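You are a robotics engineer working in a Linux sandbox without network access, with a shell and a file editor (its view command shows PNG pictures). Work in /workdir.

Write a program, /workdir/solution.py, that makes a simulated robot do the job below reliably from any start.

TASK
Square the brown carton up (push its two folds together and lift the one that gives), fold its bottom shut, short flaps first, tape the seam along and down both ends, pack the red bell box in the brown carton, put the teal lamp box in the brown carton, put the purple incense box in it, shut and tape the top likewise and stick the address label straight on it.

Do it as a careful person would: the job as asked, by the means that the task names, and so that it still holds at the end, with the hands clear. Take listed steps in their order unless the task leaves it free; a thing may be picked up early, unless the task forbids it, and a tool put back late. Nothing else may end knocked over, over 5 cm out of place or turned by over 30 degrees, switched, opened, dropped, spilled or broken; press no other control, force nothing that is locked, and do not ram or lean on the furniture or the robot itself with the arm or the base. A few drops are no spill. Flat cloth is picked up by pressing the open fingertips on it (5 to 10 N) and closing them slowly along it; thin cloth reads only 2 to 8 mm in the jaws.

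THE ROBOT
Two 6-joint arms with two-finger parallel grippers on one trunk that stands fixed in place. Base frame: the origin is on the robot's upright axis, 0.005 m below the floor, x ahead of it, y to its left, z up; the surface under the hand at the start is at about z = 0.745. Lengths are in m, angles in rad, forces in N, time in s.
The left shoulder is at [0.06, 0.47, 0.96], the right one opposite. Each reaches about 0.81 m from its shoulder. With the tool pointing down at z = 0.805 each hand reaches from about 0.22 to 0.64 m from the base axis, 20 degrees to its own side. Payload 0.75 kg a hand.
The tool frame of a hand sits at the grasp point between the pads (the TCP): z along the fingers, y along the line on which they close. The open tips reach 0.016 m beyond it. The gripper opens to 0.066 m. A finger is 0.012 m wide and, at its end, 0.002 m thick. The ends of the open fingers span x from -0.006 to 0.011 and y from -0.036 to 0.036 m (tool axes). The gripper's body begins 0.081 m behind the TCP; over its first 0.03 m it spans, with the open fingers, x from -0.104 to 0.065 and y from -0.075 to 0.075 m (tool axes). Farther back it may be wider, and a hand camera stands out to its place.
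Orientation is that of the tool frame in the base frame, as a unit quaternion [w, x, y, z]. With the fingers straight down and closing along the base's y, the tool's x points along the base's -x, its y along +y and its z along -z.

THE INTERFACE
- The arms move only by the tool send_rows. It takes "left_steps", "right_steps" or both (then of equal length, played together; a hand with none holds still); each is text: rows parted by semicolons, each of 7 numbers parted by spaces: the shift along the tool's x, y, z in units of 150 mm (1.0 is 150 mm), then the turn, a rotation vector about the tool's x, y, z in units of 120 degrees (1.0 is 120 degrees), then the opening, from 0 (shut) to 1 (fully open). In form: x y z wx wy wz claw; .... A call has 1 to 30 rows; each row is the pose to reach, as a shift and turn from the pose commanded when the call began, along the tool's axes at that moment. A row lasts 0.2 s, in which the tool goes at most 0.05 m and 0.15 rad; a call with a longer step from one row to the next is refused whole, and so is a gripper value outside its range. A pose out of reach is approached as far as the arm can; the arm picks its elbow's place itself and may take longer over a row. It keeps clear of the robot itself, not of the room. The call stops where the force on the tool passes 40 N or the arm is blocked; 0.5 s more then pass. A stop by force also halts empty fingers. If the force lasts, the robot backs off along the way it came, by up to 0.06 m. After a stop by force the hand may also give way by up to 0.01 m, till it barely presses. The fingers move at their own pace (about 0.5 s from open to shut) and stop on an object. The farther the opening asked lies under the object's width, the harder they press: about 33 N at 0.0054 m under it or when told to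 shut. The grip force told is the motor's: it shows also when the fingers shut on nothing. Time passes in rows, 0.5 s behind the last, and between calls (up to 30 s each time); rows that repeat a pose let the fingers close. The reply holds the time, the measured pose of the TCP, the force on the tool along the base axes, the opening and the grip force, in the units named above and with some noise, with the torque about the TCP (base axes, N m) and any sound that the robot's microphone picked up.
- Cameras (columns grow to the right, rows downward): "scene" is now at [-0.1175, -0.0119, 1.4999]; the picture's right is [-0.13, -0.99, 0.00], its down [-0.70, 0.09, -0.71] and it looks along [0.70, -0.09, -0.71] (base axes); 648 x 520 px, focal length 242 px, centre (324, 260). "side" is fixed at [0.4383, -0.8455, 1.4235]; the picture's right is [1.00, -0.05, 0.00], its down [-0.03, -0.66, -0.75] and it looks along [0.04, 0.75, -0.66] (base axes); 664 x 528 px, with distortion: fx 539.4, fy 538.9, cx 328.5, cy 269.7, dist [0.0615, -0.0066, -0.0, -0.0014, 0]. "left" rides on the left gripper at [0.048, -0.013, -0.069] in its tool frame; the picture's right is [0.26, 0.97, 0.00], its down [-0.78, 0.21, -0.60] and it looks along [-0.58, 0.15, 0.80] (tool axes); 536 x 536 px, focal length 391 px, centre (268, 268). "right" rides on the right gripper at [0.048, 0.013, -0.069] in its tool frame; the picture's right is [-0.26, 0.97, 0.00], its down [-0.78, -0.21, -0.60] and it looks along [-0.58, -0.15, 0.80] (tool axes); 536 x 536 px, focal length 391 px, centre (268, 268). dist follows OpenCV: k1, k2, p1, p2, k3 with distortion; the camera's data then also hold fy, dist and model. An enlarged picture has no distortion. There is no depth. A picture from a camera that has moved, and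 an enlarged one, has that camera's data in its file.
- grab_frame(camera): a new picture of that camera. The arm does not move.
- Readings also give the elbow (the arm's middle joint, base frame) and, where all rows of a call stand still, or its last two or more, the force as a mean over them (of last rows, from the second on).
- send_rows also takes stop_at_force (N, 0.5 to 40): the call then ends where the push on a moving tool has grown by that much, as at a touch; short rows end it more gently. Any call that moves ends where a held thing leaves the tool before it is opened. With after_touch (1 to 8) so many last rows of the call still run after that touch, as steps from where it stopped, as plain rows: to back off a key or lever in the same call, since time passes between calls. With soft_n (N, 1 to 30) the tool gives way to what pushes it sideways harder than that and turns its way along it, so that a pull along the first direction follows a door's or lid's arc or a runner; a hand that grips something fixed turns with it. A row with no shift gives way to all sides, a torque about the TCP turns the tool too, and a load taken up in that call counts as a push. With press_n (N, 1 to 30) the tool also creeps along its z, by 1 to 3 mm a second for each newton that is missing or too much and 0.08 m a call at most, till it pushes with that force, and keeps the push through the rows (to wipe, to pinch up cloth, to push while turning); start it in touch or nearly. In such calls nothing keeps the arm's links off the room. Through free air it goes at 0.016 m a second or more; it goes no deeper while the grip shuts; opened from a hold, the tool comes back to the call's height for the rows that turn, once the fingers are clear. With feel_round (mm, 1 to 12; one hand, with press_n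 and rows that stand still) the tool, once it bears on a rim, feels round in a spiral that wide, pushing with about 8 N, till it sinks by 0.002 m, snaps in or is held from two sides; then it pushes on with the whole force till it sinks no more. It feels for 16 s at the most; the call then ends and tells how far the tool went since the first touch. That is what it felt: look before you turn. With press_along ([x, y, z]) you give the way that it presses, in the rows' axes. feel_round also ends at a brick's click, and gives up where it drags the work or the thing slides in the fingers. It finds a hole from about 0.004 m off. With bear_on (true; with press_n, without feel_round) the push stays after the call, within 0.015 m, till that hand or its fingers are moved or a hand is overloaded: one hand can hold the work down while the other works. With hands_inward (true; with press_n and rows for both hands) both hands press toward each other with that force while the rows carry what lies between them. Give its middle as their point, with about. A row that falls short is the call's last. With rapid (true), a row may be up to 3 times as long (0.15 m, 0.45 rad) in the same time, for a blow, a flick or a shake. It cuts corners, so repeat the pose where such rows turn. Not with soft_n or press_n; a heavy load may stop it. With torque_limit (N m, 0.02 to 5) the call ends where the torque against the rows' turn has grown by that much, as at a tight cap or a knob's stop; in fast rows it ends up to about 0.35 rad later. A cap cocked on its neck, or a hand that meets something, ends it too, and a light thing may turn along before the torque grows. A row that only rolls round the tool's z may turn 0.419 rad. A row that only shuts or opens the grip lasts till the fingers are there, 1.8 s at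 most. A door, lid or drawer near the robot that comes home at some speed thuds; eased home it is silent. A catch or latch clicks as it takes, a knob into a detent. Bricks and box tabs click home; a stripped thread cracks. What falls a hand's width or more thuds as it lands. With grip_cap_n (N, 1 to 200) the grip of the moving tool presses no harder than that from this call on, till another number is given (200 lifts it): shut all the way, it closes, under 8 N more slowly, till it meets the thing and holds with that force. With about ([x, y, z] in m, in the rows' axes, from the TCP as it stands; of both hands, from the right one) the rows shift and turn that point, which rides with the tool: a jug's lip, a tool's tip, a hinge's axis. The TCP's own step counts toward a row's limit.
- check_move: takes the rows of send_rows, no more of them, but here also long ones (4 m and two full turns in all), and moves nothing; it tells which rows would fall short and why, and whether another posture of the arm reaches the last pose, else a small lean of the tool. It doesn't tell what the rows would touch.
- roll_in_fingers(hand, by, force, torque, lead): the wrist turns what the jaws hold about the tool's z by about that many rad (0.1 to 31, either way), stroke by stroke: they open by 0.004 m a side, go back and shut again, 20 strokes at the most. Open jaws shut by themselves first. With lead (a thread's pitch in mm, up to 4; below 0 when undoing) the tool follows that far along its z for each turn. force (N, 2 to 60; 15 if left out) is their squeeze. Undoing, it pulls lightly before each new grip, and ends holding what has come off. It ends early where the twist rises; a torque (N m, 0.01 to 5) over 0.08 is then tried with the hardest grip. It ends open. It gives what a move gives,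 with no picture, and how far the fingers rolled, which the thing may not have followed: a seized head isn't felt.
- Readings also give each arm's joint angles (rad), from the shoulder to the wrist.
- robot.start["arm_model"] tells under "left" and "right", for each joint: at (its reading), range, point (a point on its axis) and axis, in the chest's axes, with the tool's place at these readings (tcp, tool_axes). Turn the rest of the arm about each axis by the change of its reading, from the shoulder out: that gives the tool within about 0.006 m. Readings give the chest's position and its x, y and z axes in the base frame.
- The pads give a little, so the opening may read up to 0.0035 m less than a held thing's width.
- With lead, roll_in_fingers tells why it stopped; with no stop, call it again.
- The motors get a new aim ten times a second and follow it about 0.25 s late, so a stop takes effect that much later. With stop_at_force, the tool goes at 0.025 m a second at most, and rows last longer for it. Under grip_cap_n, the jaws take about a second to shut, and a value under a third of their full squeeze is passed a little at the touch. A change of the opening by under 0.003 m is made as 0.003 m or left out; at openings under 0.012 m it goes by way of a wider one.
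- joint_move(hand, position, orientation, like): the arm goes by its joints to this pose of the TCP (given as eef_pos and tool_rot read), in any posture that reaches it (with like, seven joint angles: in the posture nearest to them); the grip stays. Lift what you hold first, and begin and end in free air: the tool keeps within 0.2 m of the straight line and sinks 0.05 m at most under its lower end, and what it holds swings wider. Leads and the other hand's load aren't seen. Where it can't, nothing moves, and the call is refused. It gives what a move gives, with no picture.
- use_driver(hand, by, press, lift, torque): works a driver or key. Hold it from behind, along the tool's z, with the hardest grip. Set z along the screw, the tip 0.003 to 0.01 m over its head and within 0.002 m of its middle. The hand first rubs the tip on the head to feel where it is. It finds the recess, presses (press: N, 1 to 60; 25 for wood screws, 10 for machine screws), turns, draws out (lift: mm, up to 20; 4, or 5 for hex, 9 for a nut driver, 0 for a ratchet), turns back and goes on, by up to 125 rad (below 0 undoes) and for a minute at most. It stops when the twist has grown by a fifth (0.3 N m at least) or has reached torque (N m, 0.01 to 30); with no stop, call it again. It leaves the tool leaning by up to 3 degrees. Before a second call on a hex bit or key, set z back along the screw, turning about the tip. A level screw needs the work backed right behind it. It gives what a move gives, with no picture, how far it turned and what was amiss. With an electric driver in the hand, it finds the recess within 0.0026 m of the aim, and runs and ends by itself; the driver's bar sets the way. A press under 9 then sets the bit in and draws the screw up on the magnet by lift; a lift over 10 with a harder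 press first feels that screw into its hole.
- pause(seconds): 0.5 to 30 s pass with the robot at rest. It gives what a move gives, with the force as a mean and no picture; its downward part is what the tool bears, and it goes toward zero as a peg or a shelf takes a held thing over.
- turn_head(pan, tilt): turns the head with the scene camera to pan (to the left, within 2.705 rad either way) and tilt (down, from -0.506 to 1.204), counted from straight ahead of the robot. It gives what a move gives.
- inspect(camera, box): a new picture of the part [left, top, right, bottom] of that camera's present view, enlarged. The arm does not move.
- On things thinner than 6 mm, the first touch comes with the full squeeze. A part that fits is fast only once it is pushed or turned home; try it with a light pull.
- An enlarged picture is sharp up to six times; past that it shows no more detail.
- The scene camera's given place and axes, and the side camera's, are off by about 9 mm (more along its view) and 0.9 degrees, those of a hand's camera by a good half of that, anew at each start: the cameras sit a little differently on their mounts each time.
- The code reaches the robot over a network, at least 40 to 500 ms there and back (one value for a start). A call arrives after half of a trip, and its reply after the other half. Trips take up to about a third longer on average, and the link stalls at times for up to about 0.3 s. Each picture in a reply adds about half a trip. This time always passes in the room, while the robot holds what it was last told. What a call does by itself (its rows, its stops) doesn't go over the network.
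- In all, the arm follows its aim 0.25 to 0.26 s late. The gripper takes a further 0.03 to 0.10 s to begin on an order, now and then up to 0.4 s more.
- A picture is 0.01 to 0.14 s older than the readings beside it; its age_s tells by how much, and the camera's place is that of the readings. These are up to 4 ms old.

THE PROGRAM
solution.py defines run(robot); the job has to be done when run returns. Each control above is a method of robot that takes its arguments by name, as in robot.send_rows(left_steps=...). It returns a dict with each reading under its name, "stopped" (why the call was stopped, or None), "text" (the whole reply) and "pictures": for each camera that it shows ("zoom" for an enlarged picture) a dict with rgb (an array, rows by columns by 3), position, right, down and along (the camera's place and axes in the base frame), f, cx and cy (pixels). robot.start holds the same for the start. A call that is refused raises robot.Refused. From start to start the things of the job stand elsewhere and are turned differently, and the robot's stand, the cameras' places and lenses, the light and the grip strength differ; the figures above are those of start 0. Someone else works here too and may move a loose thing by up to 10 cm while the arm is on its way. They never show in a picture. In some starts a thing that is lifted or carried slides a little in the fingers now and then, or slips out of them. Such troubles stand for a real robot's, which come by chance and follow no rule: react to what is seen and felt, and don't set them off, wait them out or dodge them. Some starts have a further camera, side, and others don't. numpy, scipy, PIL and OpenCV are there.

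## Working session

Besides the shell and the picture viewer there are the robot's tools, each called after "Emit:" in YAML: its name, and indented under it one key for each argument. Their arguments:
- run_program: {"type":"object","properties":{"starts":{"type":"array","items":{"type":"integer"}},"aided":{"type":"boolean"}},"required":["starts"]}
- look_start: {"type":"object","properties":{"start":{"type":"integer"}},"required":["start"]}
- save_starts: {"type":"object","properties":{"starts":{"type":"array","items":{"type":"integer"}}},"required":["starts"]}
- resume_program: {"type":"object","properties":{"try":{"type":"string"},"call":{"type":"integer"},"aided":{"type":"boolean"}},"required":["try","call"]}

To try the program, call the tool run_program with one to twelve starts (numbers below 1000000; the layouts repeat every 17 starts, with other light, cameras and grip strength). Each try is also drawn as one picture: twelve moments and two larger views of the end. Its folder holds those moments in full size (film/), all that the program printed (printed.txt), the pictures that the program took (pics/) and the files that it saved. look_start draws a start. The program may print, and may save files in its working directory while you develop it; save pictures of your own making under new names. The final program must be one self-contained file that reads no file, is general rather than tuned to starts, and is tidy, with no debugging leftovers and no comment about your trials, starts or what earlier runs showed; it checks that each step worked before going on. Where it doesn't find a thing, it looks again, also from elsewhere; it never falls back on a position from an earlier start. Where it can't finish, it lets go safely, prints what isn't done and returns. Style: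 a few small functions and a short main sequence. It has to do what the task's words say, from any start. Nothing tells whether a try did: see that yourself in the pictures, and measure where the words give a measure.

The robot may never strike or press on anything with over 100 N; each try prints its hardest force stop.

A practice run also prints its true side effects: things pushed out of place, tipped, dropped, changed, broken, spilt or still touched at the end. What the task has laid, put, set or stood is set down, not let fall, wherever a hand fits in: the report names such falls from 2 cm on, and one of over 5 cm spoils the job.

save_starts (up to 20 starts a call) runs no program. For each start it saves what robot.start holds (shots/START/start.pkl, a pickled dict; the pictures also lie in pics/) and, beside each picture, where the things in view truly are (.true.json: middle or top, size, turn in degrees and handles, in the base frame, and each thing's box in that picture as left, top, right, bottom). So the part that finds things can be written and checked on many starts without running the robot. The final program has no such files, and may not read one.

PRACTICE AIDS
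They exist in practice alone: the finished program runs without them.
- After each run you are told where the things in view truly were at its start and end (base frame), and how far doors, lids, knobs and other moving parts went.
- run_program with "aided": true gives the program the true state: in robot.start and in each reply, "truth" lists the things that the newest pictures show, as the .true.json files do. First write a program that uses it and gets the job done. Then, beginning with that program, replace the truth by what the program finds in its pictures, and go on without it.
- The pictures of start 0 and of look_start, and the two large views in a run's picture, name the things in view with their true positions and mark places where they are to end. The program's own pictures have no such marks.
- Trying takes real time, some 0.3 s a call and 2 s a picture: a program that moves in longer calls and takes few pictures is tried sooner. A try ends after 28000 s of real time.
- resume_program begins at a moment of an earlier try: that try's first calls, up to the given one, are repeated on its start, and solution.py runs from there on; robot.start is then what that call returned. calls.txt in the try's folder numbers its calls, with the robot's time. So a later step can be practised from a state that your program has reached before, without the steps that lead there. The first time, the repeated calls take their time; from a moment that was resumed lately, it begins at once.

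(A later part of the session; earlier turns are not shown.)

```bash
cd /workdir && cat dev/core.py
```

```text
import copy
import itertools
import re
from contextlib import suppress
from functools import partial
from typing import NamedTuple

import cv2
import numpy as np
from scipy.optimize import least_squares
from scipy.spatial.transform import Rotation

X, Y, Z = np.eye(3)


class Failed(Exception):
    """A step of the job could not be done."""


# ---------------------------------------------------------------- geometry

def norm(v):
    return np.linalg.norm(v, axis=-1)


def unit(v):
    return np.asarray(v, float) / norm(v)[..., None]


def turn(vector):
    vector = np.array(vector, float)
    return Rotation.from_rotvec(vector.reshape(-1, 3)).as_matrix().reshape(*vector.shape, 3)


def rot(axis, degrees):
    return turn(unit(axis) * np.radians(degrees))


def rotvec(R):
    return Rotation.from_matrix(R).as_rotvec()


def frame(z, y):
    """Tool axes with the fingers along z that close along y."""
    z = unit(z)
    y = unit(y - z * (y @ z))
    return np.column_stack([np.cross(y, z), y, z])


def aimed(direction, pitch):
    """Tool axes that point along a level direction, pitch degrees downward, with level jaws."""
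    side = np.cross(Z, direction)
    return rot(side, pitch) @ frame(direction, side)


class Place(NamedTuple):
    """Where a thing is. For things on the table u points to the right and v away from the robot."""
    p: np.ndarray
    R: np.ndarray
    u = property(lambda self: self.R[:, 0])
    v = property(lambda self: self.R[:, 1])

    def at(self, u, v, w=0.0):
        return self.p + self.R @ [u, v, w]

    def shifted(self, u, v, w=0.0, yaw=0.0):
        return Place(self.at(u, v, w), self.R @ rot(Z, yaw))

    def turned(self, axis, degrees):
        return Place(self.p, self.R @ rot(axis, degrees))

    def nudged(self, change):
        """This place shifted and turned (by a rotation vector) along its own axes."""
        return Place(self.at(*change[:3]), self.R @ turn(change[3:]))

    def __matmul__(self, inner):
        return Place(self.at(*inner.p), self.R @ inner.R)

    def within(self, outer):
        return Place((self.p - outer.p) @ outer.R, outer.R.T @ self.R)

    def block(self, low, high):
        """The block that spans low to high in this place's axes."""
        return self.at(*np.add(low, high) / 2), self.R, np.subtract(high, low) / 2


BASE = Place(np.zeros(3), np.eye(3))


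def clearance(centres, radii, blocks):
    """The least gap between balls (by rows of a path) and blocks."""
    middles, axes, halves = map(np.array, zip(*blocks))
    outside = np.abs(np.einsum("nkbi,bij->nkbj", centres[:, :, None] - middles, axes)) - halves
    gaps = norm(np.maximum(outside, 0)) + np.minimum(outside.max(axis=-1), 0)
    return (gaps - radii[:, None]).min(axis=(1, 2))


# ---------------------------------------------------------------- arms

UPPER, FORE, HAND = np.array([0.06, 0, 0.3]), 0.3, 0.1997
TOOL = np.array([[0, 0, 1], [0, 1, 0], [-1, 0, 0.0]])
LOWEST = np.array([-3.054, -1.815, 0.035, -3.054, -1.832, -3.054])
HIGHEST = np.array([3.054, 1.221, 3.106, 3.054, 2.199, 3.054])
NEAREST, FARTHEST = 0.135, 0.599
PARKED = np.array([0.2, -0.2, 1.6, 0, 1.1, 0])
JAWS = 0.066
FAST, STEADY, SLOW = 0.025, 0.012, 0.006
# A joint comes to rest off its command by its sag (linear in the levers of elbow,
# wrist, hand and camera) and by its friction, which grows with that sag.
SAG = np.array([[0, 0, 0, 0], [0.0334, -0.0033, 0.0276, -0.0035], [0, -0.0027, 0.028, -0.0077],
                [0, 0, 0.0728, 0.0118], [0, 0, 0.0233, 0.0118], [0, 0, 0, 0.025]])
BIAS = np.array([0, 0.0078, -0.0025, 0, 0, 0])
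FRICTION = np.array([0.0028, 0.0107, 0.0053, 0.0032, 0.0043, 0.0038])
LOAD_FRICTION = np.array([0, 0.593, 0.384, 0, 0, 0])
STIFFNESS = np.array([170, 170, 300, 60, 150, 18.0])
# The hand as balls (x, y, z, radius) in the tool's axes: fingers, rail, cameras, wrist.
HAND_BALLS = np.array(
    [[x, side * y, z, r] for x, y, z, r in [(0.003, 0.002, 0.012, 0.005), (0.003, 0.008, -0.012, 0.012),
                                            (-0.008, 0.016, -0.045, 0.013), (0.016, 0.016, -0.045, 0.013),
                                            (-0.008, 0.063, -0.088, 0.014), (0.013, 0.063, -0.088, 0.014),
                                            (0.003, 0.025, -0.095, 0.025)] for side in (1, -1)]
    + [[0.054, 0.015, -0.08, 0.013], [0.054, -0.015, -0.08, 0.013], [-0.08, 0, -0.105, 0.026],
       [-0.045, 0, -0.115, 0.025], [0, 0, -0.135, 0.035], [0, 0, -0.2, 0.04]])


class Way(NamedTuple):
    """A waypoint: true tool pose, opening on the way there, force to press with and metres a row."""
    p: np.ndarray
    R: np.ndarray
    grip: float
    pace: float = FAST
    push: np.ndarray = np.zeros(3)

    def moved(self, shift, pace=FAST):
        return Way(self.p + shift, self.R, self.grip, pace)


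def tips(point, R, grip, pace=FAST, push=np.zeros(3), finger=0):
    """The waypoint that puts the fingertips' middle (or one finger, +1 or -1) on a point."""
    return Way(point - R @ [0.003, finger * grip * JAWS / 2, 0.016], R, grip, pace, push)


def rows_between(a, b):
    return int(np.ceil(max(norm(b.p - a.p) / b.pace, norm(rotvec(a.R.T @ b.R)) / (0.04 + 4 * b.pace), 1e-6)))


def between(a, b, rows):
    """Places, axes and pushes from waypoint a (left out) to b."""
    share = np.arange(1, rows + 1)[:, None] / rows
    return a.p + share * (b.p - a.p), a.R @ turn(share * rotvec(a.R.T @ b.R)), a.push + share * (b.push - a.push)


class Arm:
    """One arm: its true pose, and the commands that bring it to a true pose."""
    shoulder = property(lambda self: self.stand + [0.06, 0.47 * self.side, 0.96])

    def __init__(self, name, reply):
        self.name = name
        self.side = 1 if name == "left" else -1
        self.signs = np.array([-self.side, 1, 1, -self.side, 1, -self.side])
        self.offsets, self.stand = np.zeros(6), np.zeros(3)
        self.strength, self.weight, self.load, self.taken = 0.0, 0.0, np.zeros((0, 4)), None
        self.grip = self.held = min(1.0, reply[name + "_width"] / JAWS)
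        self.read(reply)
        self.halt()

    def read(self, reply):
        w, x, y, z = reply[self.name + "_tool_rot"]
        self.told = Place(self.stand + reply[self.name + "_eef_pos"], Rotation.from_quat([x, y, z, w]).as_matrix())
        self.q = np.delete(reply[self.name + "_joint angles"], 2) * self.signs
        if abs(self.q[4]) > 0.1:
            self.q = self.angles(self.told.p[None], self.told.R[None], self.q)[0]
        self.width, self.strength = reply[self.name + "_width"], max(self.strength, reply[self.name + "_grip_force"])

    def halt(self):
        """Aim at staying where the arm is."""
        self.target, self.heading = self.q + self.offsets, np.zeros(6)
        self.aim, = self.commands(self.target[None], np.zeros((1, 3)))

    def reach(self, p, R):
        return norm(p - HAND * R[..., 2] - self.shoulder)

    @property
    def pose(self):
        return Place(*self.chain(self.q + self.offsets)[:2])

    @property
    def lag(self):
        return self.pose.p - self.goal.p

    @property
    def goal(self):
        return Way(*self.chain(self.target)[:2], self.grip, FAST, self.push)

    def chain(self, q):
        """Tool place and axes, each joint's axis, the elbow and the wrist at joint angles q."""
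        q = np.moveaxis(q, -1, 0)[..., None]
        waist = turn(q[0] * Z)
        elbow = self.shoulder + waist @ turn(q[1] * Y) @ UPPER
        fore = waist @ turn((q[1] + q[2] - np.pi / 2) * Y)
        wrist = elbow + FORE * fore[..., 0]
        rolled = fore @ turn(q[3] * X)
        hand = rolled @ turn(q[4] * Y) @ turn(q[5] * X)
        axes = [waist[..., 2], waist[..., 1], waist[..., 1], fore[..., 0], rolled[..., 1], hand[..., 0]]
        return wrist + HAND * hand[..., 0], hand @ TOOL, np.stack(axes, axis=-2), elbow, wrist

    def angles(self, p, R, before):
        """The joint angles along a path of tool poses, going on from the angles before."""
        wrist = p - HAND * R[..., 2] - self.shoulder
        upper, bend = norm(UPPER), np.arctan2(UPPER[0], UPPER[2])
        far = np.clip(norm(wrist), 0.02, upper + FORE - 1e-6)
        waist = np.arctan2(wrist[:, 1], wrist[:, 0])
        lift = np.arctan2(norm(wrist[:, :2]), wrist[:, 2]) - bend
        lift -= np.arccos((upper ** 2 + far ** 2 - FORE ** 2) / (2 * upper * far))
        elbow = np.pi + bend - np.arccos((upper ** 2 + FORE ** 2 - far ** 2) / (2 * upper * FORE))
        M = turn(np.outer(np.pi / 2 - lift - elbow, Y)) @ turn(np.outer(-waist, Z)) @ R @ TOOL.T
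        plain = np.arctan2(M[:, 1, 0], -M[:, 2, 0])
        roll = np.unwrap(np.r_[before[3], plain], period=np.pi)[1:]
        tilt = np.arccos(np.clip(M[:, 0, 0], -1, 1)) * np.cos(roll - plain)
        spin = np.unwrap(np.r_[before[5], np.arctan2(M[:, 0, 1], M[:, 0, 2]) + roll - plain])[1:]
        return np.column_stack([waist, lift, elbow, roll, tilt, spin])

    def room(self, p, R, q, planning=True):
        """How far a path stays from the ends of the arm's reach and joints, in metres (a radian as 0.1)."""
        reach, motors = self.reach(p, R), q - self.offsets
        jerk = planning * np.abs(np.diff(q, axis=0, prepend=q[:1])).max()
        return min((FARTHEST - 0.01 * self.weight - reach.max()) / (1 + 0.5 * self.weight), reach.min() - NEAREST, 0.1 * (0.9 - jerk),
                   0.1 * np.minimum(motors - LOWEST, HIGHEST - motors).min() - 0.003)

    def posture(self, ways):
        """The joint angles at the first waypoint from which the arm follows them all best."""
        parts = [between(a, b, rows_between(a, b)) for a, b in zip(ways[:1] + ways, ways)]
        p, R, _ = map(np.concatenate, zip(*parts))
        paths = [self.angles(p, R, [0, 0, 0, roll, 0, 0]) for roll in (-np.pi / 2, np.pi / 2)]
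        return max(paths, key=lambda q: min(self.room(p, R, q), 0.02) - 0.001 * norm(q[0] - self.target))[0]

    def balls(self, q, loaded=True):
        """Balls round the hand, its load and the forearm along a joint path."""
        p, R, _, elbow, wrist = self.chain(q)
        balls = np.vstack([HAND_BALLS, self.load[:None if loaded else 0]])
        balls[:8, 1] += np.sign(balls[:8, 1]) * self.grip * JAWS / 2
        forearm = wrist[:, None] + np.linspace(0.2, 1, 5)[:, None] * (elbow - wrist)[:, None]
        return np.hstack([p[:, None] + balls[:, :3] @ R.transpose(0, 2, 1), forearm]), np.r_[balls[:, 3], [0.035] * 5]

    def commands(self, q, push):
        """The poses to ask for so that the true joints follow q and the tool presses with push."""
        p, R, axes, elbow, wrist = self.chain(q)
        shoulder = np.broadcast_to(self.shoulder, p.shape)
        joints = np.stack([shoulder, shoulder, elbow, wrist, wrist, wrist], axis=1)
        levers = [spot[:, None] - joints for spot in (elbow, wrist, wrist + 0.1 * R[..., 2])] + [-0.1 * R[:, None, :, 0]]
        sag = sum(share * np.cross(lever, axes)[..., 2] for share, lever in zip(SAG.T, levers))
        effort = (np.cross(axes, p[:, None] - joints) * (push + self.weight * Z)[:, None]).sum(axis=-1) / STIFFNESS
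        headings = []
        for change in np.diff(q, axis=0, prepend=self.target[None]):
            self.heading = np.clip(self.heading + change / 0.002, -1, 1)
            headings.append(self.heading)
        self.target, self.push = q[-1], push[-1]
        friction = np.array(headings) * (FRICTION + LOAD_FRICTION * np.abs(sag))
        asked = np.clip(q - self.offsets - sag - BIAS + effort + friction, LOWEST + 0.005, HIGHEST - 0.005)
        return list(map(Place, *self.chain(asked)[:2]))


class Body:
    """The robot with both arms. Without a robot it only rehearses and notes the room that it had."""
    arms = property(lambda self: (self.left, self.right))

    def __init__(self, robot):
        self.robot = robot
        self.left, self.right = Arm("left", robot.start), Arm("right", robot.start)
        self.blocks = {"platform": BASE.block((-0.5, -0.6, 0), (0.175, 0.6, 0.833)),
                       "mast": BASE.block((-0.3, -0.1, 0), (-0.06, 0.1, 1.6)),
                       "left shoulder": BASE.block((0, 0.41, 0), (0.12, 0.53, 0.98)),
                       "right shoulder": BASE.block((0, -0.53, 0), (0.12, -0.41, 0.98))}
        self.work = []
        self.room, self.heard = np.inf, []

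    def call(self, control, **arguments):
        reply = getattr(self.robot, control)(**arguments)
        self.heard += re.findall(r"\b(?:rip|snap)\b", reply["text"])
        if "left_eef_pos" in reply:
            self.left.read(reply)
            self.right.read(reply)
        return reply

    def check(self, holds, trouble):
        if self.robot and not holds:
            raise Failed(trouble)

    def forget(self, *names):
        self.blocks = {name: block for name, block in self.blocks.items() if name not in names}

    def other(self, arm):
        return self.left if arm is self.right else self.right

    def rehearse(self, step, *arguments):
        """The least room, in metres, that the arms would have in a step; below zero it cannot be done."""
        double = copy.copy(self)
        double.robot, double.room, double.blocks = None, np.inf, dict(self.blocks)
        double.left, double.right = copy.copy(self.left), copy.copy(self.right)
        with suppress(Failed):
            step(double, *arguments)
        return double.room

    def choose(self, step, options, ample=0.012):
        """The first of the options that leaves ample room in a step, or else the one that leaves most."""
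        best, widest = None, -0.003
        for option in options:
            room = self.rehearse(step, option)
            if room > widest:
                best, widest = option, room
            if widest > ample:
                break
        if best is None:
            self.room = -1
            raise Failed("there is no place where the arms can work")
        return best

    def best(self, step, options, ample=0.012):
        return step(self, self.choose(step, options, ample))

    def insist(self, arm, step, *arguments):
        """Do a step. Where a thing slips or the hand is stopped, let go, draw back and begin it again."""
        for _ in range(3 if self.robot else 0):
            with suppress(Failed):
                return step(self, *arguments)
            self.withdraw(arm)
        return step(self, *arguments)

    def withdraw(self, arm):
        """Put what the hand still holds back where it was taken, let go and park."""
        if arm.taken and arm.width > 0.002:
            with suppress(Failed):
                self.go(arm, arm.taken.moved(max(0, arm.goal.p[2] - arm.taken.p[2]) * Z, STEADY), arm.taken.moved(0, SLOW))
        arm.weight, arm.load = 0.0, np.zeros((0, 4))
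        self.open(arm, min(1, max(arm.grip, arm.held) + 0.2))
        with suppress(Failed):
            self.go(arm, arm.goal.moved(0.04 * (Z - arm.goal.R[:, 2]), STEADY))
        self.park(arm)

    def gaps(self, arm, q, working=False):
        """How far an arm stays from the things and the other arm along a joint path. At work its fingers may touch."""
        centres, radii = arm.balls(q)
        centres, radii, work = (centres[:, 4:], radii[4:], []) if working else (centres, radii, self.work)
        others, sizes = self.other(arm).balls(self.other(arm).target[None])
        apart = norm(centres[:, :, None] - others) - radii[:, None] - sizes
        return np.minimum(apart.min(axis=(1, 2)), clearance(centres, radii, [*self.blocks.values(), *work]))

    def route(self, arm, last):
        """A joint path to the angles last that keeps off the things, the work and the other arm."""
        first, chance = arm.target, np.random.default_rng(0)
        vias = first + np.sort(chance.random((1500, 2, 6)), axis=1) * (last - first)
        vias += chance.normal(size=(1500, 2, 6)) * chance.random((1500, 1, 1)) * [0.4, 0.7, 0.7, 0.2, 0.5, 0]
        vias = np.clip(vias, LOWEST + 0.2, HIGHEST - 0.2)
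        plans = [np.array([first, last])] + [np.array([first, *via, last]) for via in vias]
        ends = self.gaps(arm, plans[0])
        paces = np.array([0.06, 0.06, 0.07, 0.11, 0.11, 0.13])
        best, widest = None, -np.inf
        for plan in sorted(plans, key=lambda plan: norm(np.diff(plan, axis=0) / paces).sum()):
            q = np.vstack([np.linspace(a, b, int(norm((b - a) / paces)) + 2)[1:] for a, b in zip(plan, plan[1:])])
            rows = np.arange(len(q))
            wanted = np.minimum(0.03, np.minimum(ends[0] + 0.003 * rows, ends[1] + 0.003 * rows[::-1]) - 0.002)
            spare = min((self.gaps(arm, q) - wanted).min(), arm.room(*arm.chain(q)[:2], q) + 0.003)
            if spare > widest:
                best, widest = q, spare
            if spare >= 0:
                break
        if widest < -0.015:
            raise Failed(f"the {arm.name} arm finds no free way")
        return best

    def enter(self, arm, ways):
        """Go through free air to the first waypoint, in a posture that suits the others too."""
        last = arm.posture(ways)
        self.open(arm, ways[0].grip)
        self.allow(arm, ways[0].p[None], ways[0].R[None], last[None])
        self.swing(arm, last)

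    def visit(self, arm, ways):
        self.enter(arm, ways)
        self.go(arm, *ways)

    def enter_both(self, pairs):
        for arm, *ways in zip(self.arms, *pairs):
            self.enter(arm, ways)

    def park(self, arm):
        self.swing(arm, PARKED * [-arm.side, 1, 1, 1, 1, 1])

    def swing(self, arm, last):
        for _ in range(3 if self.robot else 0):
            self.turn_joints(arm, self.route(arm, last))
            self.settle(arm)
            if np.abs(arm.q + arm.offsets - last).max() < 0.5:
                break
            arm.halt()
            self.settle(arm)
        self.check(norm(arm.pose.p - arm.chain(last)[0]) < 0.04, f"the {arm.name} hand does not get to its work")
        arm.target = arm.target if self.robot else last

    def turn_joints(self, arm, q):
        self.send({arm: arm.commands(q, np.zeros((len(q), 3)))})

    def settle(self, arm, stopped=False):
        """Bring the motors to their aim by a joint move, since rows count from a command that drifts and that a stop resets."""
        x, y, z, w = Rotation.from_matrix(arm.aim.R).as_quat().tolist()
        with suppress(self.robot.Refused):
            stopped = self.call("joint_move", hand=arm.name, position=(arm.aim.p - arm.stand).tolist(), orientation=[w, x, y, z],
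                                like=np.insert(arm.q * arm.signs, 2, 0).tolist())["stopped"]
        arm.aim = arm.told if stopped else arm.aim

    def allow(self, arm, p, R, q):
        self.check(arm.room(p, R, q, planning=False) > -0.012, f"the {arm.name} hand cannot reach its work")
        if not self.robot:
            gap = self.gaps(arm, q, working=True).min()
            self.room = min(self.room, arm.room(p, R, q), max(gap, gap / 4))
            if self.room < -0.003:
                raise Failed("there is no room")

    def move(self, ways):
        """Lead the arms together through their lists of waypoints; the jaws change while they stand."""
        parts, last = {arm: [] for arm in ways}, {arm: arm.goal for arm in ways}
        for ends in zip(*ways.values()):
            ends = dict(zip(ways, ends))
            for arm, end in ends.items():
                if end.grip != arm.grip:
                    self.follow(parts)
                    self.open(arm, end.grip)
            rows = max(rows_between(last[arm], ends[arm]) for arm in ways)
            for arm in ways:
                parts[arm].append(between(last[arm], ends[arm], rows))
            last = ends
        self.follow(parts)

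    def go(self, arm, *ways):
        self.move({arm: ways})

    def together(self, pairs):
        self.move(dict(zip(self.arms, zip(*pairs))))

    def follow(self, parts):
        commands = {}
        for arm in filter(parts.get, parts):
            p, R, push = map(np.concatenate, zip(*parts[arm]))
            q = arm.angles(p, R, arm.target)
            self.allow(arm, p, R, q)
            commands[arm], parts[arm] = arm.commands(q, push), []
        if commands:
            self.send(commands)

    def open(self, arm, grip, force=200):
        if grip != arm.grip:
            arm.grip = grip
            self.send({arm: [arm.aim]}, grip_cap_n=force)
            arm.held, arm.taken = arm.width / JAWS, None if grip else arm.goal

    def wait(self, seconds):
        if self.robot:
            self.call("pause", seconds=seconds)

    def send(self, commands, **options):
        """Send the arms' commanded poses, leaving out a few that are out of reach.

        Friction reads as force, most in a stretched arm, so a stop or two are gone past.
        """
        rows, stops = cut_rows(commands) if self.robot else [], 0
        for arm in [] if self.robot else commands:
            arm.q = arm.target - arm.offsets
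        while rows:
            for arm, poses in zip(commands, zip(*rows[:30])):
                numbers = [np.r_[(p - arm.aim.p) @ arm.aim.R / 0.15, np.degrees(rotvec(arm.aim.R.T @ R)) / 120, arm.grip]
                           for p, R in poses]
                options[arm.name + "_steps"] = ";".join(" ".join(f"{x:.5f}" for x in row) for row in numbers)
            reply = self.call("send_rows", **options)
            stopped = reply["stopped"] or "".join(re.findall("out of reach.*", reply["text"]))
            done, short = int((re.findall(r"row (\d+)", stopped) or [30])[0]), "out of reach" in stopped
            for arm, *poses in zip(commands, *rows[:done - short]):
                arm.aim = [arm.aim, *poses][-1]
            if stopped:
                stops += 1
                stretched = any(arm.name in stopped and arm.reach(*arm.pose) > 0.45 for arm in self.arms)
                patience = 6 if short or "grip_cap_n" in options else (1 + 2 * stretched) * ("force" in stopped)
                self.recover(commands if stops > patience else [])
            rows = cut_rows(dict(zip(commands, zip(*rows[done:])))) if stopped else rows[done:]

    def recover(self, blocked):
        for arm in blocked:
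            arm.halt()
        for arm in self.arms:
            self.settle(arm, stopped=True)
        self.check(not blocked, "a hand was stopped on its way")


def cut_rows(commands):
    """The arms' commanded poses in rows that the robot takes, and in short ones where an arm is nearly stretched."""
    def length(arm, a, b):
        stretch = abs(arm.reach(*a) - arm.reach(*b)) / max(0.002, 0.15 * (0.575 - 0.008 * arm.weight - arm.reach(*a)))
        return max(norm(b.p - a.p) / 0.048, norm(rotvec(a.R.T @ b.R)) / 0.147, stretch)

    rows, last = [], [arm.aim for arm in commands]
    for poses in zip(*commands.values()):
        n = 1 + int(max(map(length, commands, last, poses)))
        rows += zip(*[map(Place, *between(Way(*a, 0), Way(*b, 0), n)[:2]) for a, b in zip(last, poses)])
        last = poses
    return rows
```

```bash
cd /workdir && sed -n 1,430p dev/stages.py
```

```text
from sight import *

# ---------------------------------------------------------------- the table

def find_item(body, item, guess, reach=0.11):
    """An item's place and height."""
    heights = [(height,) for height in dict.fromkeys(item.size[::-1]) if height < 0.1]
    return body.find(item.name, partial(item_shape, item), guess, reach, 45 if item.size[0] == item.size[1] else 75, heights, item.hue)


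def find_gun(body, guess):
    return body.find("tape gun", gun_shape, guess, 0.11, 30)


def find_lying(body, guess, angles):
    body.mat, angle = body.find("lying carton", partial(lying_shape, lower=body.lower), guess, 0.1, 12, [(angle,) for angle in angles])
    body.angle = max(angle, 2)
    body.work = lying_shape(body.mat, body.angle, body.lower)
    return body.mat, body.angle


def find_standing(body, guess, upper, angles=(90,)):
    body.top, body.angle = body.find("standing carton", partial(carton_shape, upper=upper, lower=body.lower), guess, 0.03, 9,
                                     [(angle,) for angle in angles])
    body.work = carton_shape(body.top, body.angle, upper, body.lower)
    return body.top


def find_folding(body, guess):
    def shape(top, near, far):
        return carton_shape(top, body.angle, (near, None, far, None), body.lower)

    body.top, *folds = body.find("standing carton", shape, guess, 0.03, 9, [(40, 46), (33, 46), (52, 52), (90, 90)])
    body.work = shape(body.top, *folds)
    return body.top


def approach(find, found, hover):
    """Bring the hands over a thing, and again if it has been moved meanwhile. Gives the thing and what hover chose."""
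    for _ in range(4):
        chosen = hover(*found)
        before, found = found[0], find(found[0])
        if norm(found[0].p - before.p) < 0.008 and norm(found[0].u - before.u) < 0.07:
            return found, chosen
    raise Failed("a thing does not stay where it is")


def survey(body):
    """Try the grips' strength, find the things on the table, and calibrate the arms and cameras on the flat carton."""
    body.blocks["table"] = BASE.block((0.2, -1, 0), (1.2, 1, 0.86))
    for arm in body.arms:
        body.open(arm, 0)
        body.park(arm)
        body.open(arm, 1)
    lamp, _ = find_item(body, ITEMS[1], Place(np.array([0.5, 0.05, 0.745 + BOARD]), rot(Z, -90)), 0.25)
    board, = body.find("order board", board_shape, lamp.shifted(-0.05, -0.044, -BOARD), 0.05, 12, free=(0, 1, 2, 5))
    mat, = body.find("flat carton", flat_shape, board.shifted(0.275, -0.035), 0.11, 30, free=(0, 1, 2, 5))
    body.blocks["beyond"] = board.block((0.1, 0.36, 0), (0.7, 0.6, 0.35))
    body.mat, body.angle, body.lower = calibrate(body, mat), 2, OPEN
    find_order(body, Place(np.r_[board.p[:2], body.mat.p[2]], board.R))
    body.gun, = find_gun(body, body.board.shifted(body.mat.within(board).p[0] + 0.43, -0.11, BOARD + 0.028, 90))
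    body.blocks.update(table=body.board.block((-0.5, -0.2, -0.5), (1, 0.6, -0.011)), **gun_blocks(body.gun))
    body.work = flat_shape(body.mat)


def find_order(body, guess):
    """Find the order board with the label feeder and the items on it."""
    body.forget("feeder", *ITEMS)
    body.board, = body.find("order board", board_shape, guess, 0.05, 6)
    body.blocks.update(board=board_shape(body.board)[0], feeder=body.board.block((-0.06, -0.155, 0), (0.06, -0.011, 0.087)))
    for item in ITEMS:
        body.blocks[item], = item_shape(item, *find_item(body, item, body.board.shifted(0, 0.08, BOARD)))


def gun_blocks(gun):
    return {"gun": gun.block((-0.06, -0.045, -0.04), (0.247, 0.025, 0.029)), "roll": gun.block((0.078, 0, -0.04), (0.184, 0.08, 0.029))}


def has_room(body, top, angle=90):
    """Whether the carton would stand on the table between the two boards."""
    corners = np.array([top.at(u + v * np.cos(np.radians(angle)), v) for u in (-END, END) for v in (-SIDE, SIDE)])
    u, v, _ = ((corners - body.board.p) @ body.board.R).T
    return 0.108 < u.min() and u.max() < body.gun.within(body.board).p[0] - 0.112 and v.min() > -0.22 and corners[:, 0].min() > 0.2


def spots(body, height):
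    """Places for the standing carton's opening, slantwise before the robot, where both hands reach round it best."""
    for u, v, heading in sorted(itertools.product((0.27, 0.295, 0.32), (-0.09, -0.065, -0.04, -0.01), (-68, -64, -72, -60, -76)),
                                key=lambda spot: spot[0] + abs(spot[1] + 0.06) + abs(spot[2] + 67) / 200):
        spot = Place(body.board.at(u, v, height), rot(Z, heading))
        if has_room(body, spot):
            yield spot


# ---------------------------------------------------------------- squaring and turning the carton

def slide_flat(body, goal):
    """Both hands press their fingertips on the flat carton and slide it to a goal."""
    def pressing(mat, height, force, pull=0):
        return [tips(mat.at(u, 0, top + height), R, 0.2, SLOW, pull * unit(goal.at(u, 0) - body.mat.at(u, 0, 0.003)) - force * Z)
                for u, top, R in [(-0.07, 0.006, aimed(rot(Z, -65) @ X, 58)), (0.19, 0.011, aimed(-goal.u, 85))]]

    for _ in range(3):
        if norm(goal.p - body.mat.p) > 0.005 or norm(goal.u - body.mat.u) > 0.03:
            ways = [pressing(body.mat, 0.05, 0), pressing(body.mat, 0, 6), pressing(goal, 0, 6, 3), pressing(goal, 0.05, 0)]
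            body.enter_both(ways)
            body.together(ways)
            find_lying(body, goal, [2, body.angle])
    body.check(norm(goal.at(0.29, 0) - body.mat.at(0.29, 0)) < 0.02, "the flat carton does not slide")


def at_folds(mat, stance, angle, force=0.0, gap=0.0):
    """The left hand stands on the table, a corner of its rear fingertip level with the low fold's crease. The right leads the other."""
    (_, travel, least_lean, last_tilt), fresh = stance, np.interp(angle, (12, 36), (1, 0))
    lean, tilt = max(least_lean, np.interp(angle, (5, 25, 45), (16, 38, 54))), last_tilt + fresh * (15 - last_tilt)
    back = max(0.001, 0.041 + (CARD - 0.0515 * np.cos(np.radians(angle))) / np.sin(np.radians(angle)))
    crease = mat.at(np.interp(angle, (8, 45), (0, travel)) + max(0, back - 0.04) - LONG, -0.02, CARD)
    corner = crease + 2 * LONG * mat.u + rot(mat.v, -angle) @ (2 * WIDE * mat.u - CARD * Z)
    below = rot(mat.v, -max(angle, 100)) @ mat.u * np.interp(angle, (20, 80, 110), (0.004, 0.007, 0.02))
    stop = rot(mat.v, -lean) @ rot(mat.u, tilt) @ frame(-Z, -mat.u) @ rot(Z, 12 * fresh)
    brace = np.interp(force, (5, 30), (0, 30)) * mat.u - min(0.3 * force, 3) * Z
    return (tips(crease - (back + 0.45 * gap) * mat.u - 0.0015 * Z, stop, 1, 0.004, brace, finger=1),
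            tips(corner - below + (0.0045 + gap) * mat.u, aimed(-mat.u, 90), 0.7, 0.004, -force * mat.u))


def push_open(body, stance, force):
    """Push the folds together and lead the one that gives up and over, since the card springs half way back."""
    def hover(mat, angle):
        for arm, *ways in list(zip(body.arms, *[at_folds(mat, stance, later, 0, 0.01) for later in np.linspace(angle, 55, 5)]))[::-1]:
            body.enter(arm, [ways[0].moved(0.04 * Z), *ways])

    def lead(*angles):
        """How much farther apart than they should the fingers are afterwards."""
        forces = np.interp(angles, (0, 2, 4, 8, 20, 36, 60), (5, 0.8 * force, force, force, 0.85 * force, 10, 3))
        body.together(at_folds(mat, stance, max(later, angle), push) for later, push in zip(angles, forces))
        passed.extend(angles)
        return (body.right.lag - body.left.lag) @ mat.u

    slide_flat(body, stance[0])
    (mat, angle), _ = approach(lambda guess: find_lying(body, guess, [body.angle]), (body.mat, body.angle), hover)
    body.together([at_folds(mat, stance, angle, 0, 0.01)])
    mat, passed = mat.shifted(body.left.lag @ mat.u - 0.0045, 0), []
    for angles in [(0, 2, 4, 8), (14,), (20,), (28,), (36,)]:
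        apart = lead(*angles)
        if apart > 0.013:
            body.together([at_folds(mat, stance, max(angle, 2), 2) for angle in passed[::-1]] + [at_folds(mat, stance, 5, 0, 0.01)])
        if abs(apart) > 0.013:
            break
    else:
        lead(*range(45, 130, 7))
        body.wait(12)
        body.go(body.right, *[body.right.goal.moved(u * mat.u + 0.04 * Z, SLOW) for u in (0.08, 0.16)])


def flat_places(body):
    """Places near by where the flat carton can rise: off the tape roll, and with room for a hand before the platform."""
    for mat in (body.mat, Place(body.mat.p, body.board.R)):
        free = min(mat.shifted(LONG + 2 * WIDE, v).within(body.gun).p[1] - gap for v, gap in [(-0.137, 0.1), (0, 0.127), (0.137, 0.1)])
        for shift in dict.fromkeys(np.minimum([0, 0.01, 0.02, 0.03, 0.045, 0.07, 0.1, -0.02, -0.04, -0.06], free)):
            yield mat.shifted(shift, max(0, *[0.19 - mat.at(shift + u, v)[0] for u, v in [(-0.1, -0.137), (0.05, -0.19), (0.33, -0.137)]]))


def square(body):
    for force in (15, 19, 15, 19, 23, 23):
        with suppress(Failed):
            body.best(partial(push_open, force=force), itertools.product(flat_places(body), (0.1, 0.08, 0.06), (16, 23), (0, 15, -15)))
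        body.together([[arm.goal.moved(0.08 * Z - 0.004 * arm.side * body.mat.u, STEADY) for arm in body.arms]])
        body.park(body.left)
        body.park(body.right)
        find_lying(body, body.mat.shifted(0.07, 0), (80, 2, 15, 25, 40, 55, 65, 72, 88))
        if body.angle > 55:
            return
    raise Failed("the carton does not open")


def stand_up(body, plan):
    """Pinch the lying carton's upper wall over its flap, and stand the carton on its far end."""
    (goal, offset, sidle), arm, lying = plan, body.right, mouth(body.mat, body.angle)

    def on_wall(top, grip, sidle=min(sidle, 0), pitch=0):
        return tips(top.at(offset, WIDE * np.sin(np.radians(body.angle)) + CARD / 2, -0.009),
                    rot(top.u, -pitch) @ rot(top.v, -sidle) @ frame(-top.R[:, 2], -top.v), grip, SLOW)

    ahead, near, stood = on_wall(lying, 1, sidle, 8), on_wall(lying, 1, min(sidle, 14), 8), on_wall(goal, 0)
    lifted, over = on_wall(lying, 0).moved(0.04 * Z, SLOW), stood.moved(0.03 * Z, STEADY)
    middle = Way(*[part[0] for part in between(lifted, over, 2)[:2]], 0).moved(0.07 * Z, STEADY)
    ways = [ahead.moved(-0.12 * ahead.R[:, 2]), near.moved(-0.03 * near.R[:, 2], STEADY), on_wall(lying, 1), lifted,
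            middle, over, stood, Way(stood.p - 0.115 * stood.R[:, 2] - 0.015 * goal.v, rot(goal.u, 15) @ stood.R, 1, STEADY)]
    body.visit(arm, ways)
    body.work = carton_shape(goal, body.angle, OPEN, body.lower)
    body.park(arm)
    find_standing(body, goal, OPEN, body.angle + np.array([0, -6, 6, 12]))


def stand_at(body, goal):
    """Stand the carton up by a grasp to which the hand comes between the short flaps."""
    find_lying(body, body.mat, body.angle + np.array([0, -6, 6, -16, -28]))
    if body.angle < 55:
        square(body)
    grasps = itertools.product((0, 0.05, -0.05), (14, 28, -15, 38, -30))
    body.best(stand_up, [(goal, offset, sidle) for offset, sidle in grasps if abs(offset - 0.0016 * sidle) < 0.08], 0.009)


def shear(body, spot, peak=150):
    """Pull the long flaps past each other and back, so that the standing carton rests square at a spot."""
    def on_flaps(top, angle, grip, height=0.0):
        far = WIDE * rot(Z, angle) @ X + [-0.07, CARD / 2, 0]
        return [tips(top.at(*arm.side * far[:2], FLAP - 0.016 + height), aimed(arm.side * top.u, 46 - 4 * arm.side), grip, SLOW) for arm in body.arms]

    def skewed(angles):
        return [on_flaps(spot.shifted(-WIDE * np.cos(np.radians(angle)), 0), angle, 0) for angle in angles]

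    there = [on_flaps(body.top, body.angle, 0.5, 0.045), on_flaps(body.top, body.angle, 0.5), *skewed(np.linspace(90, peak, 7))]
    body.enter_both(there)
    body.together(there)
    body.wait(10)
    body.together([*skewed(np.linspace(peak, 90, 7)), on_flaps(spot, 90, 0.4, 0.05)])
    find_standing(body, spot, OPEN, (90, 84, 96))


def set_square(body):
    """Stand the opened carton bottom up where both hands can work on it, with square corners."""
    def stand_by(body, spot):
        goals = [spot.shifted(shift, 0) for shift in (-0.02, -0.01, 0, 0.01, 0.02, 0.03)]
        stand_at(body, next((goal for goal in goals if has_room(body, goal, body.angle)), goals[-1]))

    def work_at(double, spot):
        double.spot = spot
        stand_by(double, spot)
        shear(double, spot)
        seal(double)

    spot = body.spot = body.choose(work_at, spots(body, 2 * HALF + FLAP))
    body.insist(body.right, stand_by, spot)
    for attempt in range(3):
        shear(body, spot, np.clip(135 + 1.5 * (90 - body.angle) + 10 * attempt, 0, 155) if body.angle < 88 else 88)
        if abs(body.angle - 89.5) < 2.5:
            return
    raise Failed("the carton does not stay square")


def push_home(body, arm, touch):
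    """Push the carton to the spot where both hands can work on it."""
    body.visit(arm, [touch(body.top, 0.02), touch(body.top, 0.005), touch(body.spot, 0.001), touch(body.spot, 0.04)])


def tip_over(body, mat):
    """Clamp the carton between its ends and lay it on its far side, so that its open end faces the robot."""
    top = body.top

    def clamp(pivot, angle, gap, force):
        return (tips(pivot.at(-END - 0.002 - gap, 0), aimed(pivot.u, 22), 0, SLOW, force * pivot.u),
                tips(pivot.at(END + 0.002 + gap, 0), rot(pivot.u, -angle) @ aimed(-pivot.u, 10), 1, SLOW, -force * pivot.u))

    first, last = top.shifted(0, -0.05, -HALF), mat.shifted(0, 0, SIDE + 0.051)
    change = last.within(first)
    ways = [clamp(first.shifted(0, 0, 0.08), 0, 0.03, 0), clamp(first, 0, 0.015, 0), clamp(first, 0, 0, 0), clamp(first, 0, 0, 12)]
    for share in np.linspace(0, 1, 7):
        pivot = first.nudged(share * np.r_[change.p, rotvec(change.R)]).shifted(0, 0, 0.015 + 0.057 * np.sin(np.pi * share))
        ways.append(clamp(pivot, 90 * share, 0, 12))
    ways += [clamp(last, 90, 0, 12), clamp(last, 90, 0.02, 0), clamp(last.shifted(0, 0, 0.1), 90, 0.03, 0)]
    body.enter_both(ways)
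    body.together(ways)
    body.mat, body.angle, body.lower, body.work = mat, 90, SHUT, lying_shape(mat, 90, SHUT)
    body.park(body.left)


def turn_upright(body):
    """Turn the carton over and stand it to the right of the spot where it will be shut."""
    def work_at(double, spot):
        double.top, double.lower, double.spot = spot.shifted(ASIDE, 0), SHUT, spot
        double.park(double.right)
        for step in (pack, seal, stick_label):
            step(double)

    def turn_by(body, mat):
        tip_over(body, mat)
        body.insist(body.right, stand_at, body.spot.shifted(ASIDE, 0))

    find_order(body, body.board)
    body.spot = body.choose(work_at, (spot for spot in spots(body, 2 * HALF + CARD / 2) if has_room(body, spot.shifted(ASIDE, 0))))
    body.best(turn_by, [body.board.shifted(u, v, 0, yaw) for v, u, yaw in itertools.product((0, -0.04, 0.04), (0.32, 0.28), (10, 0, 20))])


# ---------------------------------------------------------------- flaps

def fold_short(body, top):
    """Push both short flaps down against each other. The left hand stays on its flap."""
    ways = {}
    for arm in body.arms:
        inward = arm.side * top.u
        ways[arm] = [tips(top.at(-arm.side * END, 0, -0.004) + rot(arm.side * top.v, angle) @ (radius * Z - gap * inward),
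                          aimed(inward, pitch), 1, SLOW)
                     for angle, radius, gap, pitch in [(0, 0.075, 0.03, 40), (0, 0.068, 0.004, 40), (20, 0.068, 0.004, 45),
                                                       (45, 0.066, 0.004, 50), (70, 0.062, 0.004, 55), (98, 0.052, 0.004, 60)]]
        body.enter(arm, ways[arm])
    body.move(ways)
    body.wait(5)
    aside = tips(top.at(-0.077, -0.04, -0.008), aimed(top.u, 47), 0, SLOW, -4 * Z)
    body.go(body.left, body.left.goal.moved(0.045 * Z - 0.02 * top.u, SLOW), aside.moved(0.045 * Z - 0.018 * top.u, STEADY), aside)
    body.go(body.right, body.right.goal.moved(0.05 * Z + 0.02 * top.u, STEADY))


def overbend(body, top):
    """Squeeze the right short flap against its wall, so that it springs back no farther than level."""
    arm, astride = body.right, tips(top.at(0.1125, 0.035, -0.039), rot(top.u, 20) @ frame(-Z, -top.u), 0.8, SLOW)
    body.go(arm, astride.moved(0.1 * Z), astride)
    body.open(arm, 0.36)
    body.wait(10)
    body.go(arm, astride.moved(0.09 * Z, SLOW), astride.moved(0.13 * Z + 0.08 * top.u))


def fold_long(body, top, arm, pitch, angle):
    """Pinch the near (left hand) or far (right hand) long flap by its end and fold it."""
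    def on_flap(angle, grip, out=0.099):
        fold = rot(-arm.side * top.u, angle)
        return tips(top.at(-arm.side * out, -arm.side * SIDE) + fold @ (0.06 * Z), fold @ aimed(arm.side * top.u, pitch), grip, SLOW)

    body.visit(arm, [on_flap(0, 0.5, 0.15), on_flap(0, 0.5), *[on_flap(part, 0) for part in np.linspace(0, angle, 5)]])
    body.check(arm.width > 0.0012, "a long flap is not in the hand")
    return on_flap


def askew(arm, wrist):
    """A place's u, turned out of line with the forearm if need be, since a straight wrist cannot be steered."""
    bend = np.degrees(np.cross(unit((wrist.p - arm.shoulder) * [1, 1, 0]), wrist.u)[2])
    return rot(Z, np.copysign(max(0, 9 - abs(bend)), bend)) @ wrist.u


def hold_shut(body):
    """The open left hand comes down with one finger on each long flap, and again if it has shifted the carton."""
    def at_far_wall(top, gap):
        return tips(top.at(-0.07, SIDE + 0.004 + gap, -0.014), aimed(rot(Z, -12) @ top.u, 45), 0, SLOW)

    for _ in range(4):
        top = find_folding(body, body.top)
        if top.shifted(-END, 0).within(body.spot).p[1] > 0.015:
            push_home(body, body.left, at_far_wall)
            top = find_folding(body, body.spot)
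        along = askew(body.left, top.shifted(-0.26, 0))
        ways = [tips(top.at(-0.065, v, height), aimed(along, pitch), 1, pace, -force * Z) for v, height, pitch, pace, force in
                [(-0.004, 0.08, 30, SLOW, 0), (-0.002, 0.04, 30, 0.003, 5), (0, 0.006, 24, 0.002, 10)]]
        body.visit(body.left, ways)
        if body.left.lag[2] < 0.004:
            return find_standing(body, top, FOLDED)
        body.go(body.left, ways[0])
    raise Failed("the flaps do not lie flat")


def fold_flaps(body):
    """Fold the short flaps. Then crease the long ones in turn, each hand steadying the carton for the other, and hold them shut."""
    left, right = body.arms
    fold_short(body, body.top)
    overbend(body, body.top)
    top = find_standing(body, body.top, (0, None, 0, None))
    on_far = body.best(lambda body, pitch: fold_long(body, top, body.right, pitch, 80), (34, 28, 40, 45))
    body.work = carton_shape(top, 90, (0, 90, 80, 90), body.lower)
    body.go(left, left.goal.moved(0.04 * Z - 0.06 * top.u, STEADY))
    on_near = fold_long(body, top, left, 20, 36)
    body.together([(on_near(36, 0), on_far(45, 0)), (on_near(73, 0), on_far(45, 0))])
    body.wait(15)
    body.together([(on_near(43, 0), on_far(47, 0)), (on_near(43, 0.4, 0.15), on_far(47, 0.4, 0.16))])
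    hold_shut(body)


# ---------------------------------------------------------------- tape

WALL, TWISTS = END + ROLLER_RADIUS, (0, 6, -6, 12, -12)
GUN_BALLS = np.array([[-0.045, 0, 0, 0.02], [0.02, 0, 0, 0.02], [0.17, -0.015, 0, 0.034], [0.21, -0.02, 0, 0.034]]
                     + [[*ROLL + 0.022 * rot(Z, angle) @ X, 0.032] for angle in range(0, 360, 60)])


def carry(arm, gun):
    """Note how the gun sits in the tool's axes."""
    arm.gun, arm.weight = gun, 4.0
    arm.load = np.column_stack([gun.p + GUN_BALLS[:, :3] @ gun.R.T, GUN_BALLS[:, 3]])


def held_gun(droop):
    R = rot(Y, -droop) @ np.diag([1.0, -1, -1])
    return Place(np.array([0.003, 0, 0.013]) - R @ [0.038, 0, -0.013], R)


def slid(arm):
    """How far the gun has slid forward in the jaws."""
    return 0.038 - (np.array([0.003, 0, 0.013]) - arm.gun.p) @ arm.gun.u


def on_handle(gun, twist, grip):
    return tips(gun.at(0.038, 0, -0.018), rot(Z, twist) @ aimed(-gun.u, 90), grip, SLOW)


def lift_gun(body):
    def lift(body, gun, twist):
        arm, grasp = body.right, on_handle(gun, twist, 0.8)
        body.enter(arm, [grasp.moved(0.06 * Z), grasp])
        body.forget("gun", "roll")
        body.go(arm, grasp, grasp._replace(grip=0))
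        carry(arm, held_gun(0))
        body.go(arm, arm.goal.moved(0.06 * Z, SLOW), arm.goal.moved(0.2 * Z, STEADY))
        carry(arm, held_gun(25))

    def hover(gun):
        body.blocks.update(gun_blocks(gun))
        twist = body.choose(lambda double, twist: lift(double, gun, twist), TWISTS)
        body.enter(body.right, [on_handle(gun, twist, 0.8).moved(height * Z) for height in (0.06, 0)])
        return twist

    (gun,), twist = approach(partial(find_gun, body), [body.gun], hover)
    if norm(gun.p - body.gun.p) > 0.03:
        body.gun = gun
    lift(body, gun, twist)


def show_gun(body, pitch=-22):
    body.enter(body.right, [tips(np.r_[body.top.at(0.25, 0)[:2], 1.15], aimed(body.top.v, pitch), 0)])


def take_gun(body):
    """Take the gun by its handle and let it swing in a light grip till it hangs nose down."""
    arm = body.right
    body.insist(arm, lift_gun)
    show_gun(body, -33)
    for squeeze in (26, 20, 15, 12, 9.5, 200):
        body.send({arm: [arm.aim] * 4}, grip_cap_n=squeeze)
    carry(arm, held_gun(-14))


def find_held_gun(body):
    arm = body.right
```

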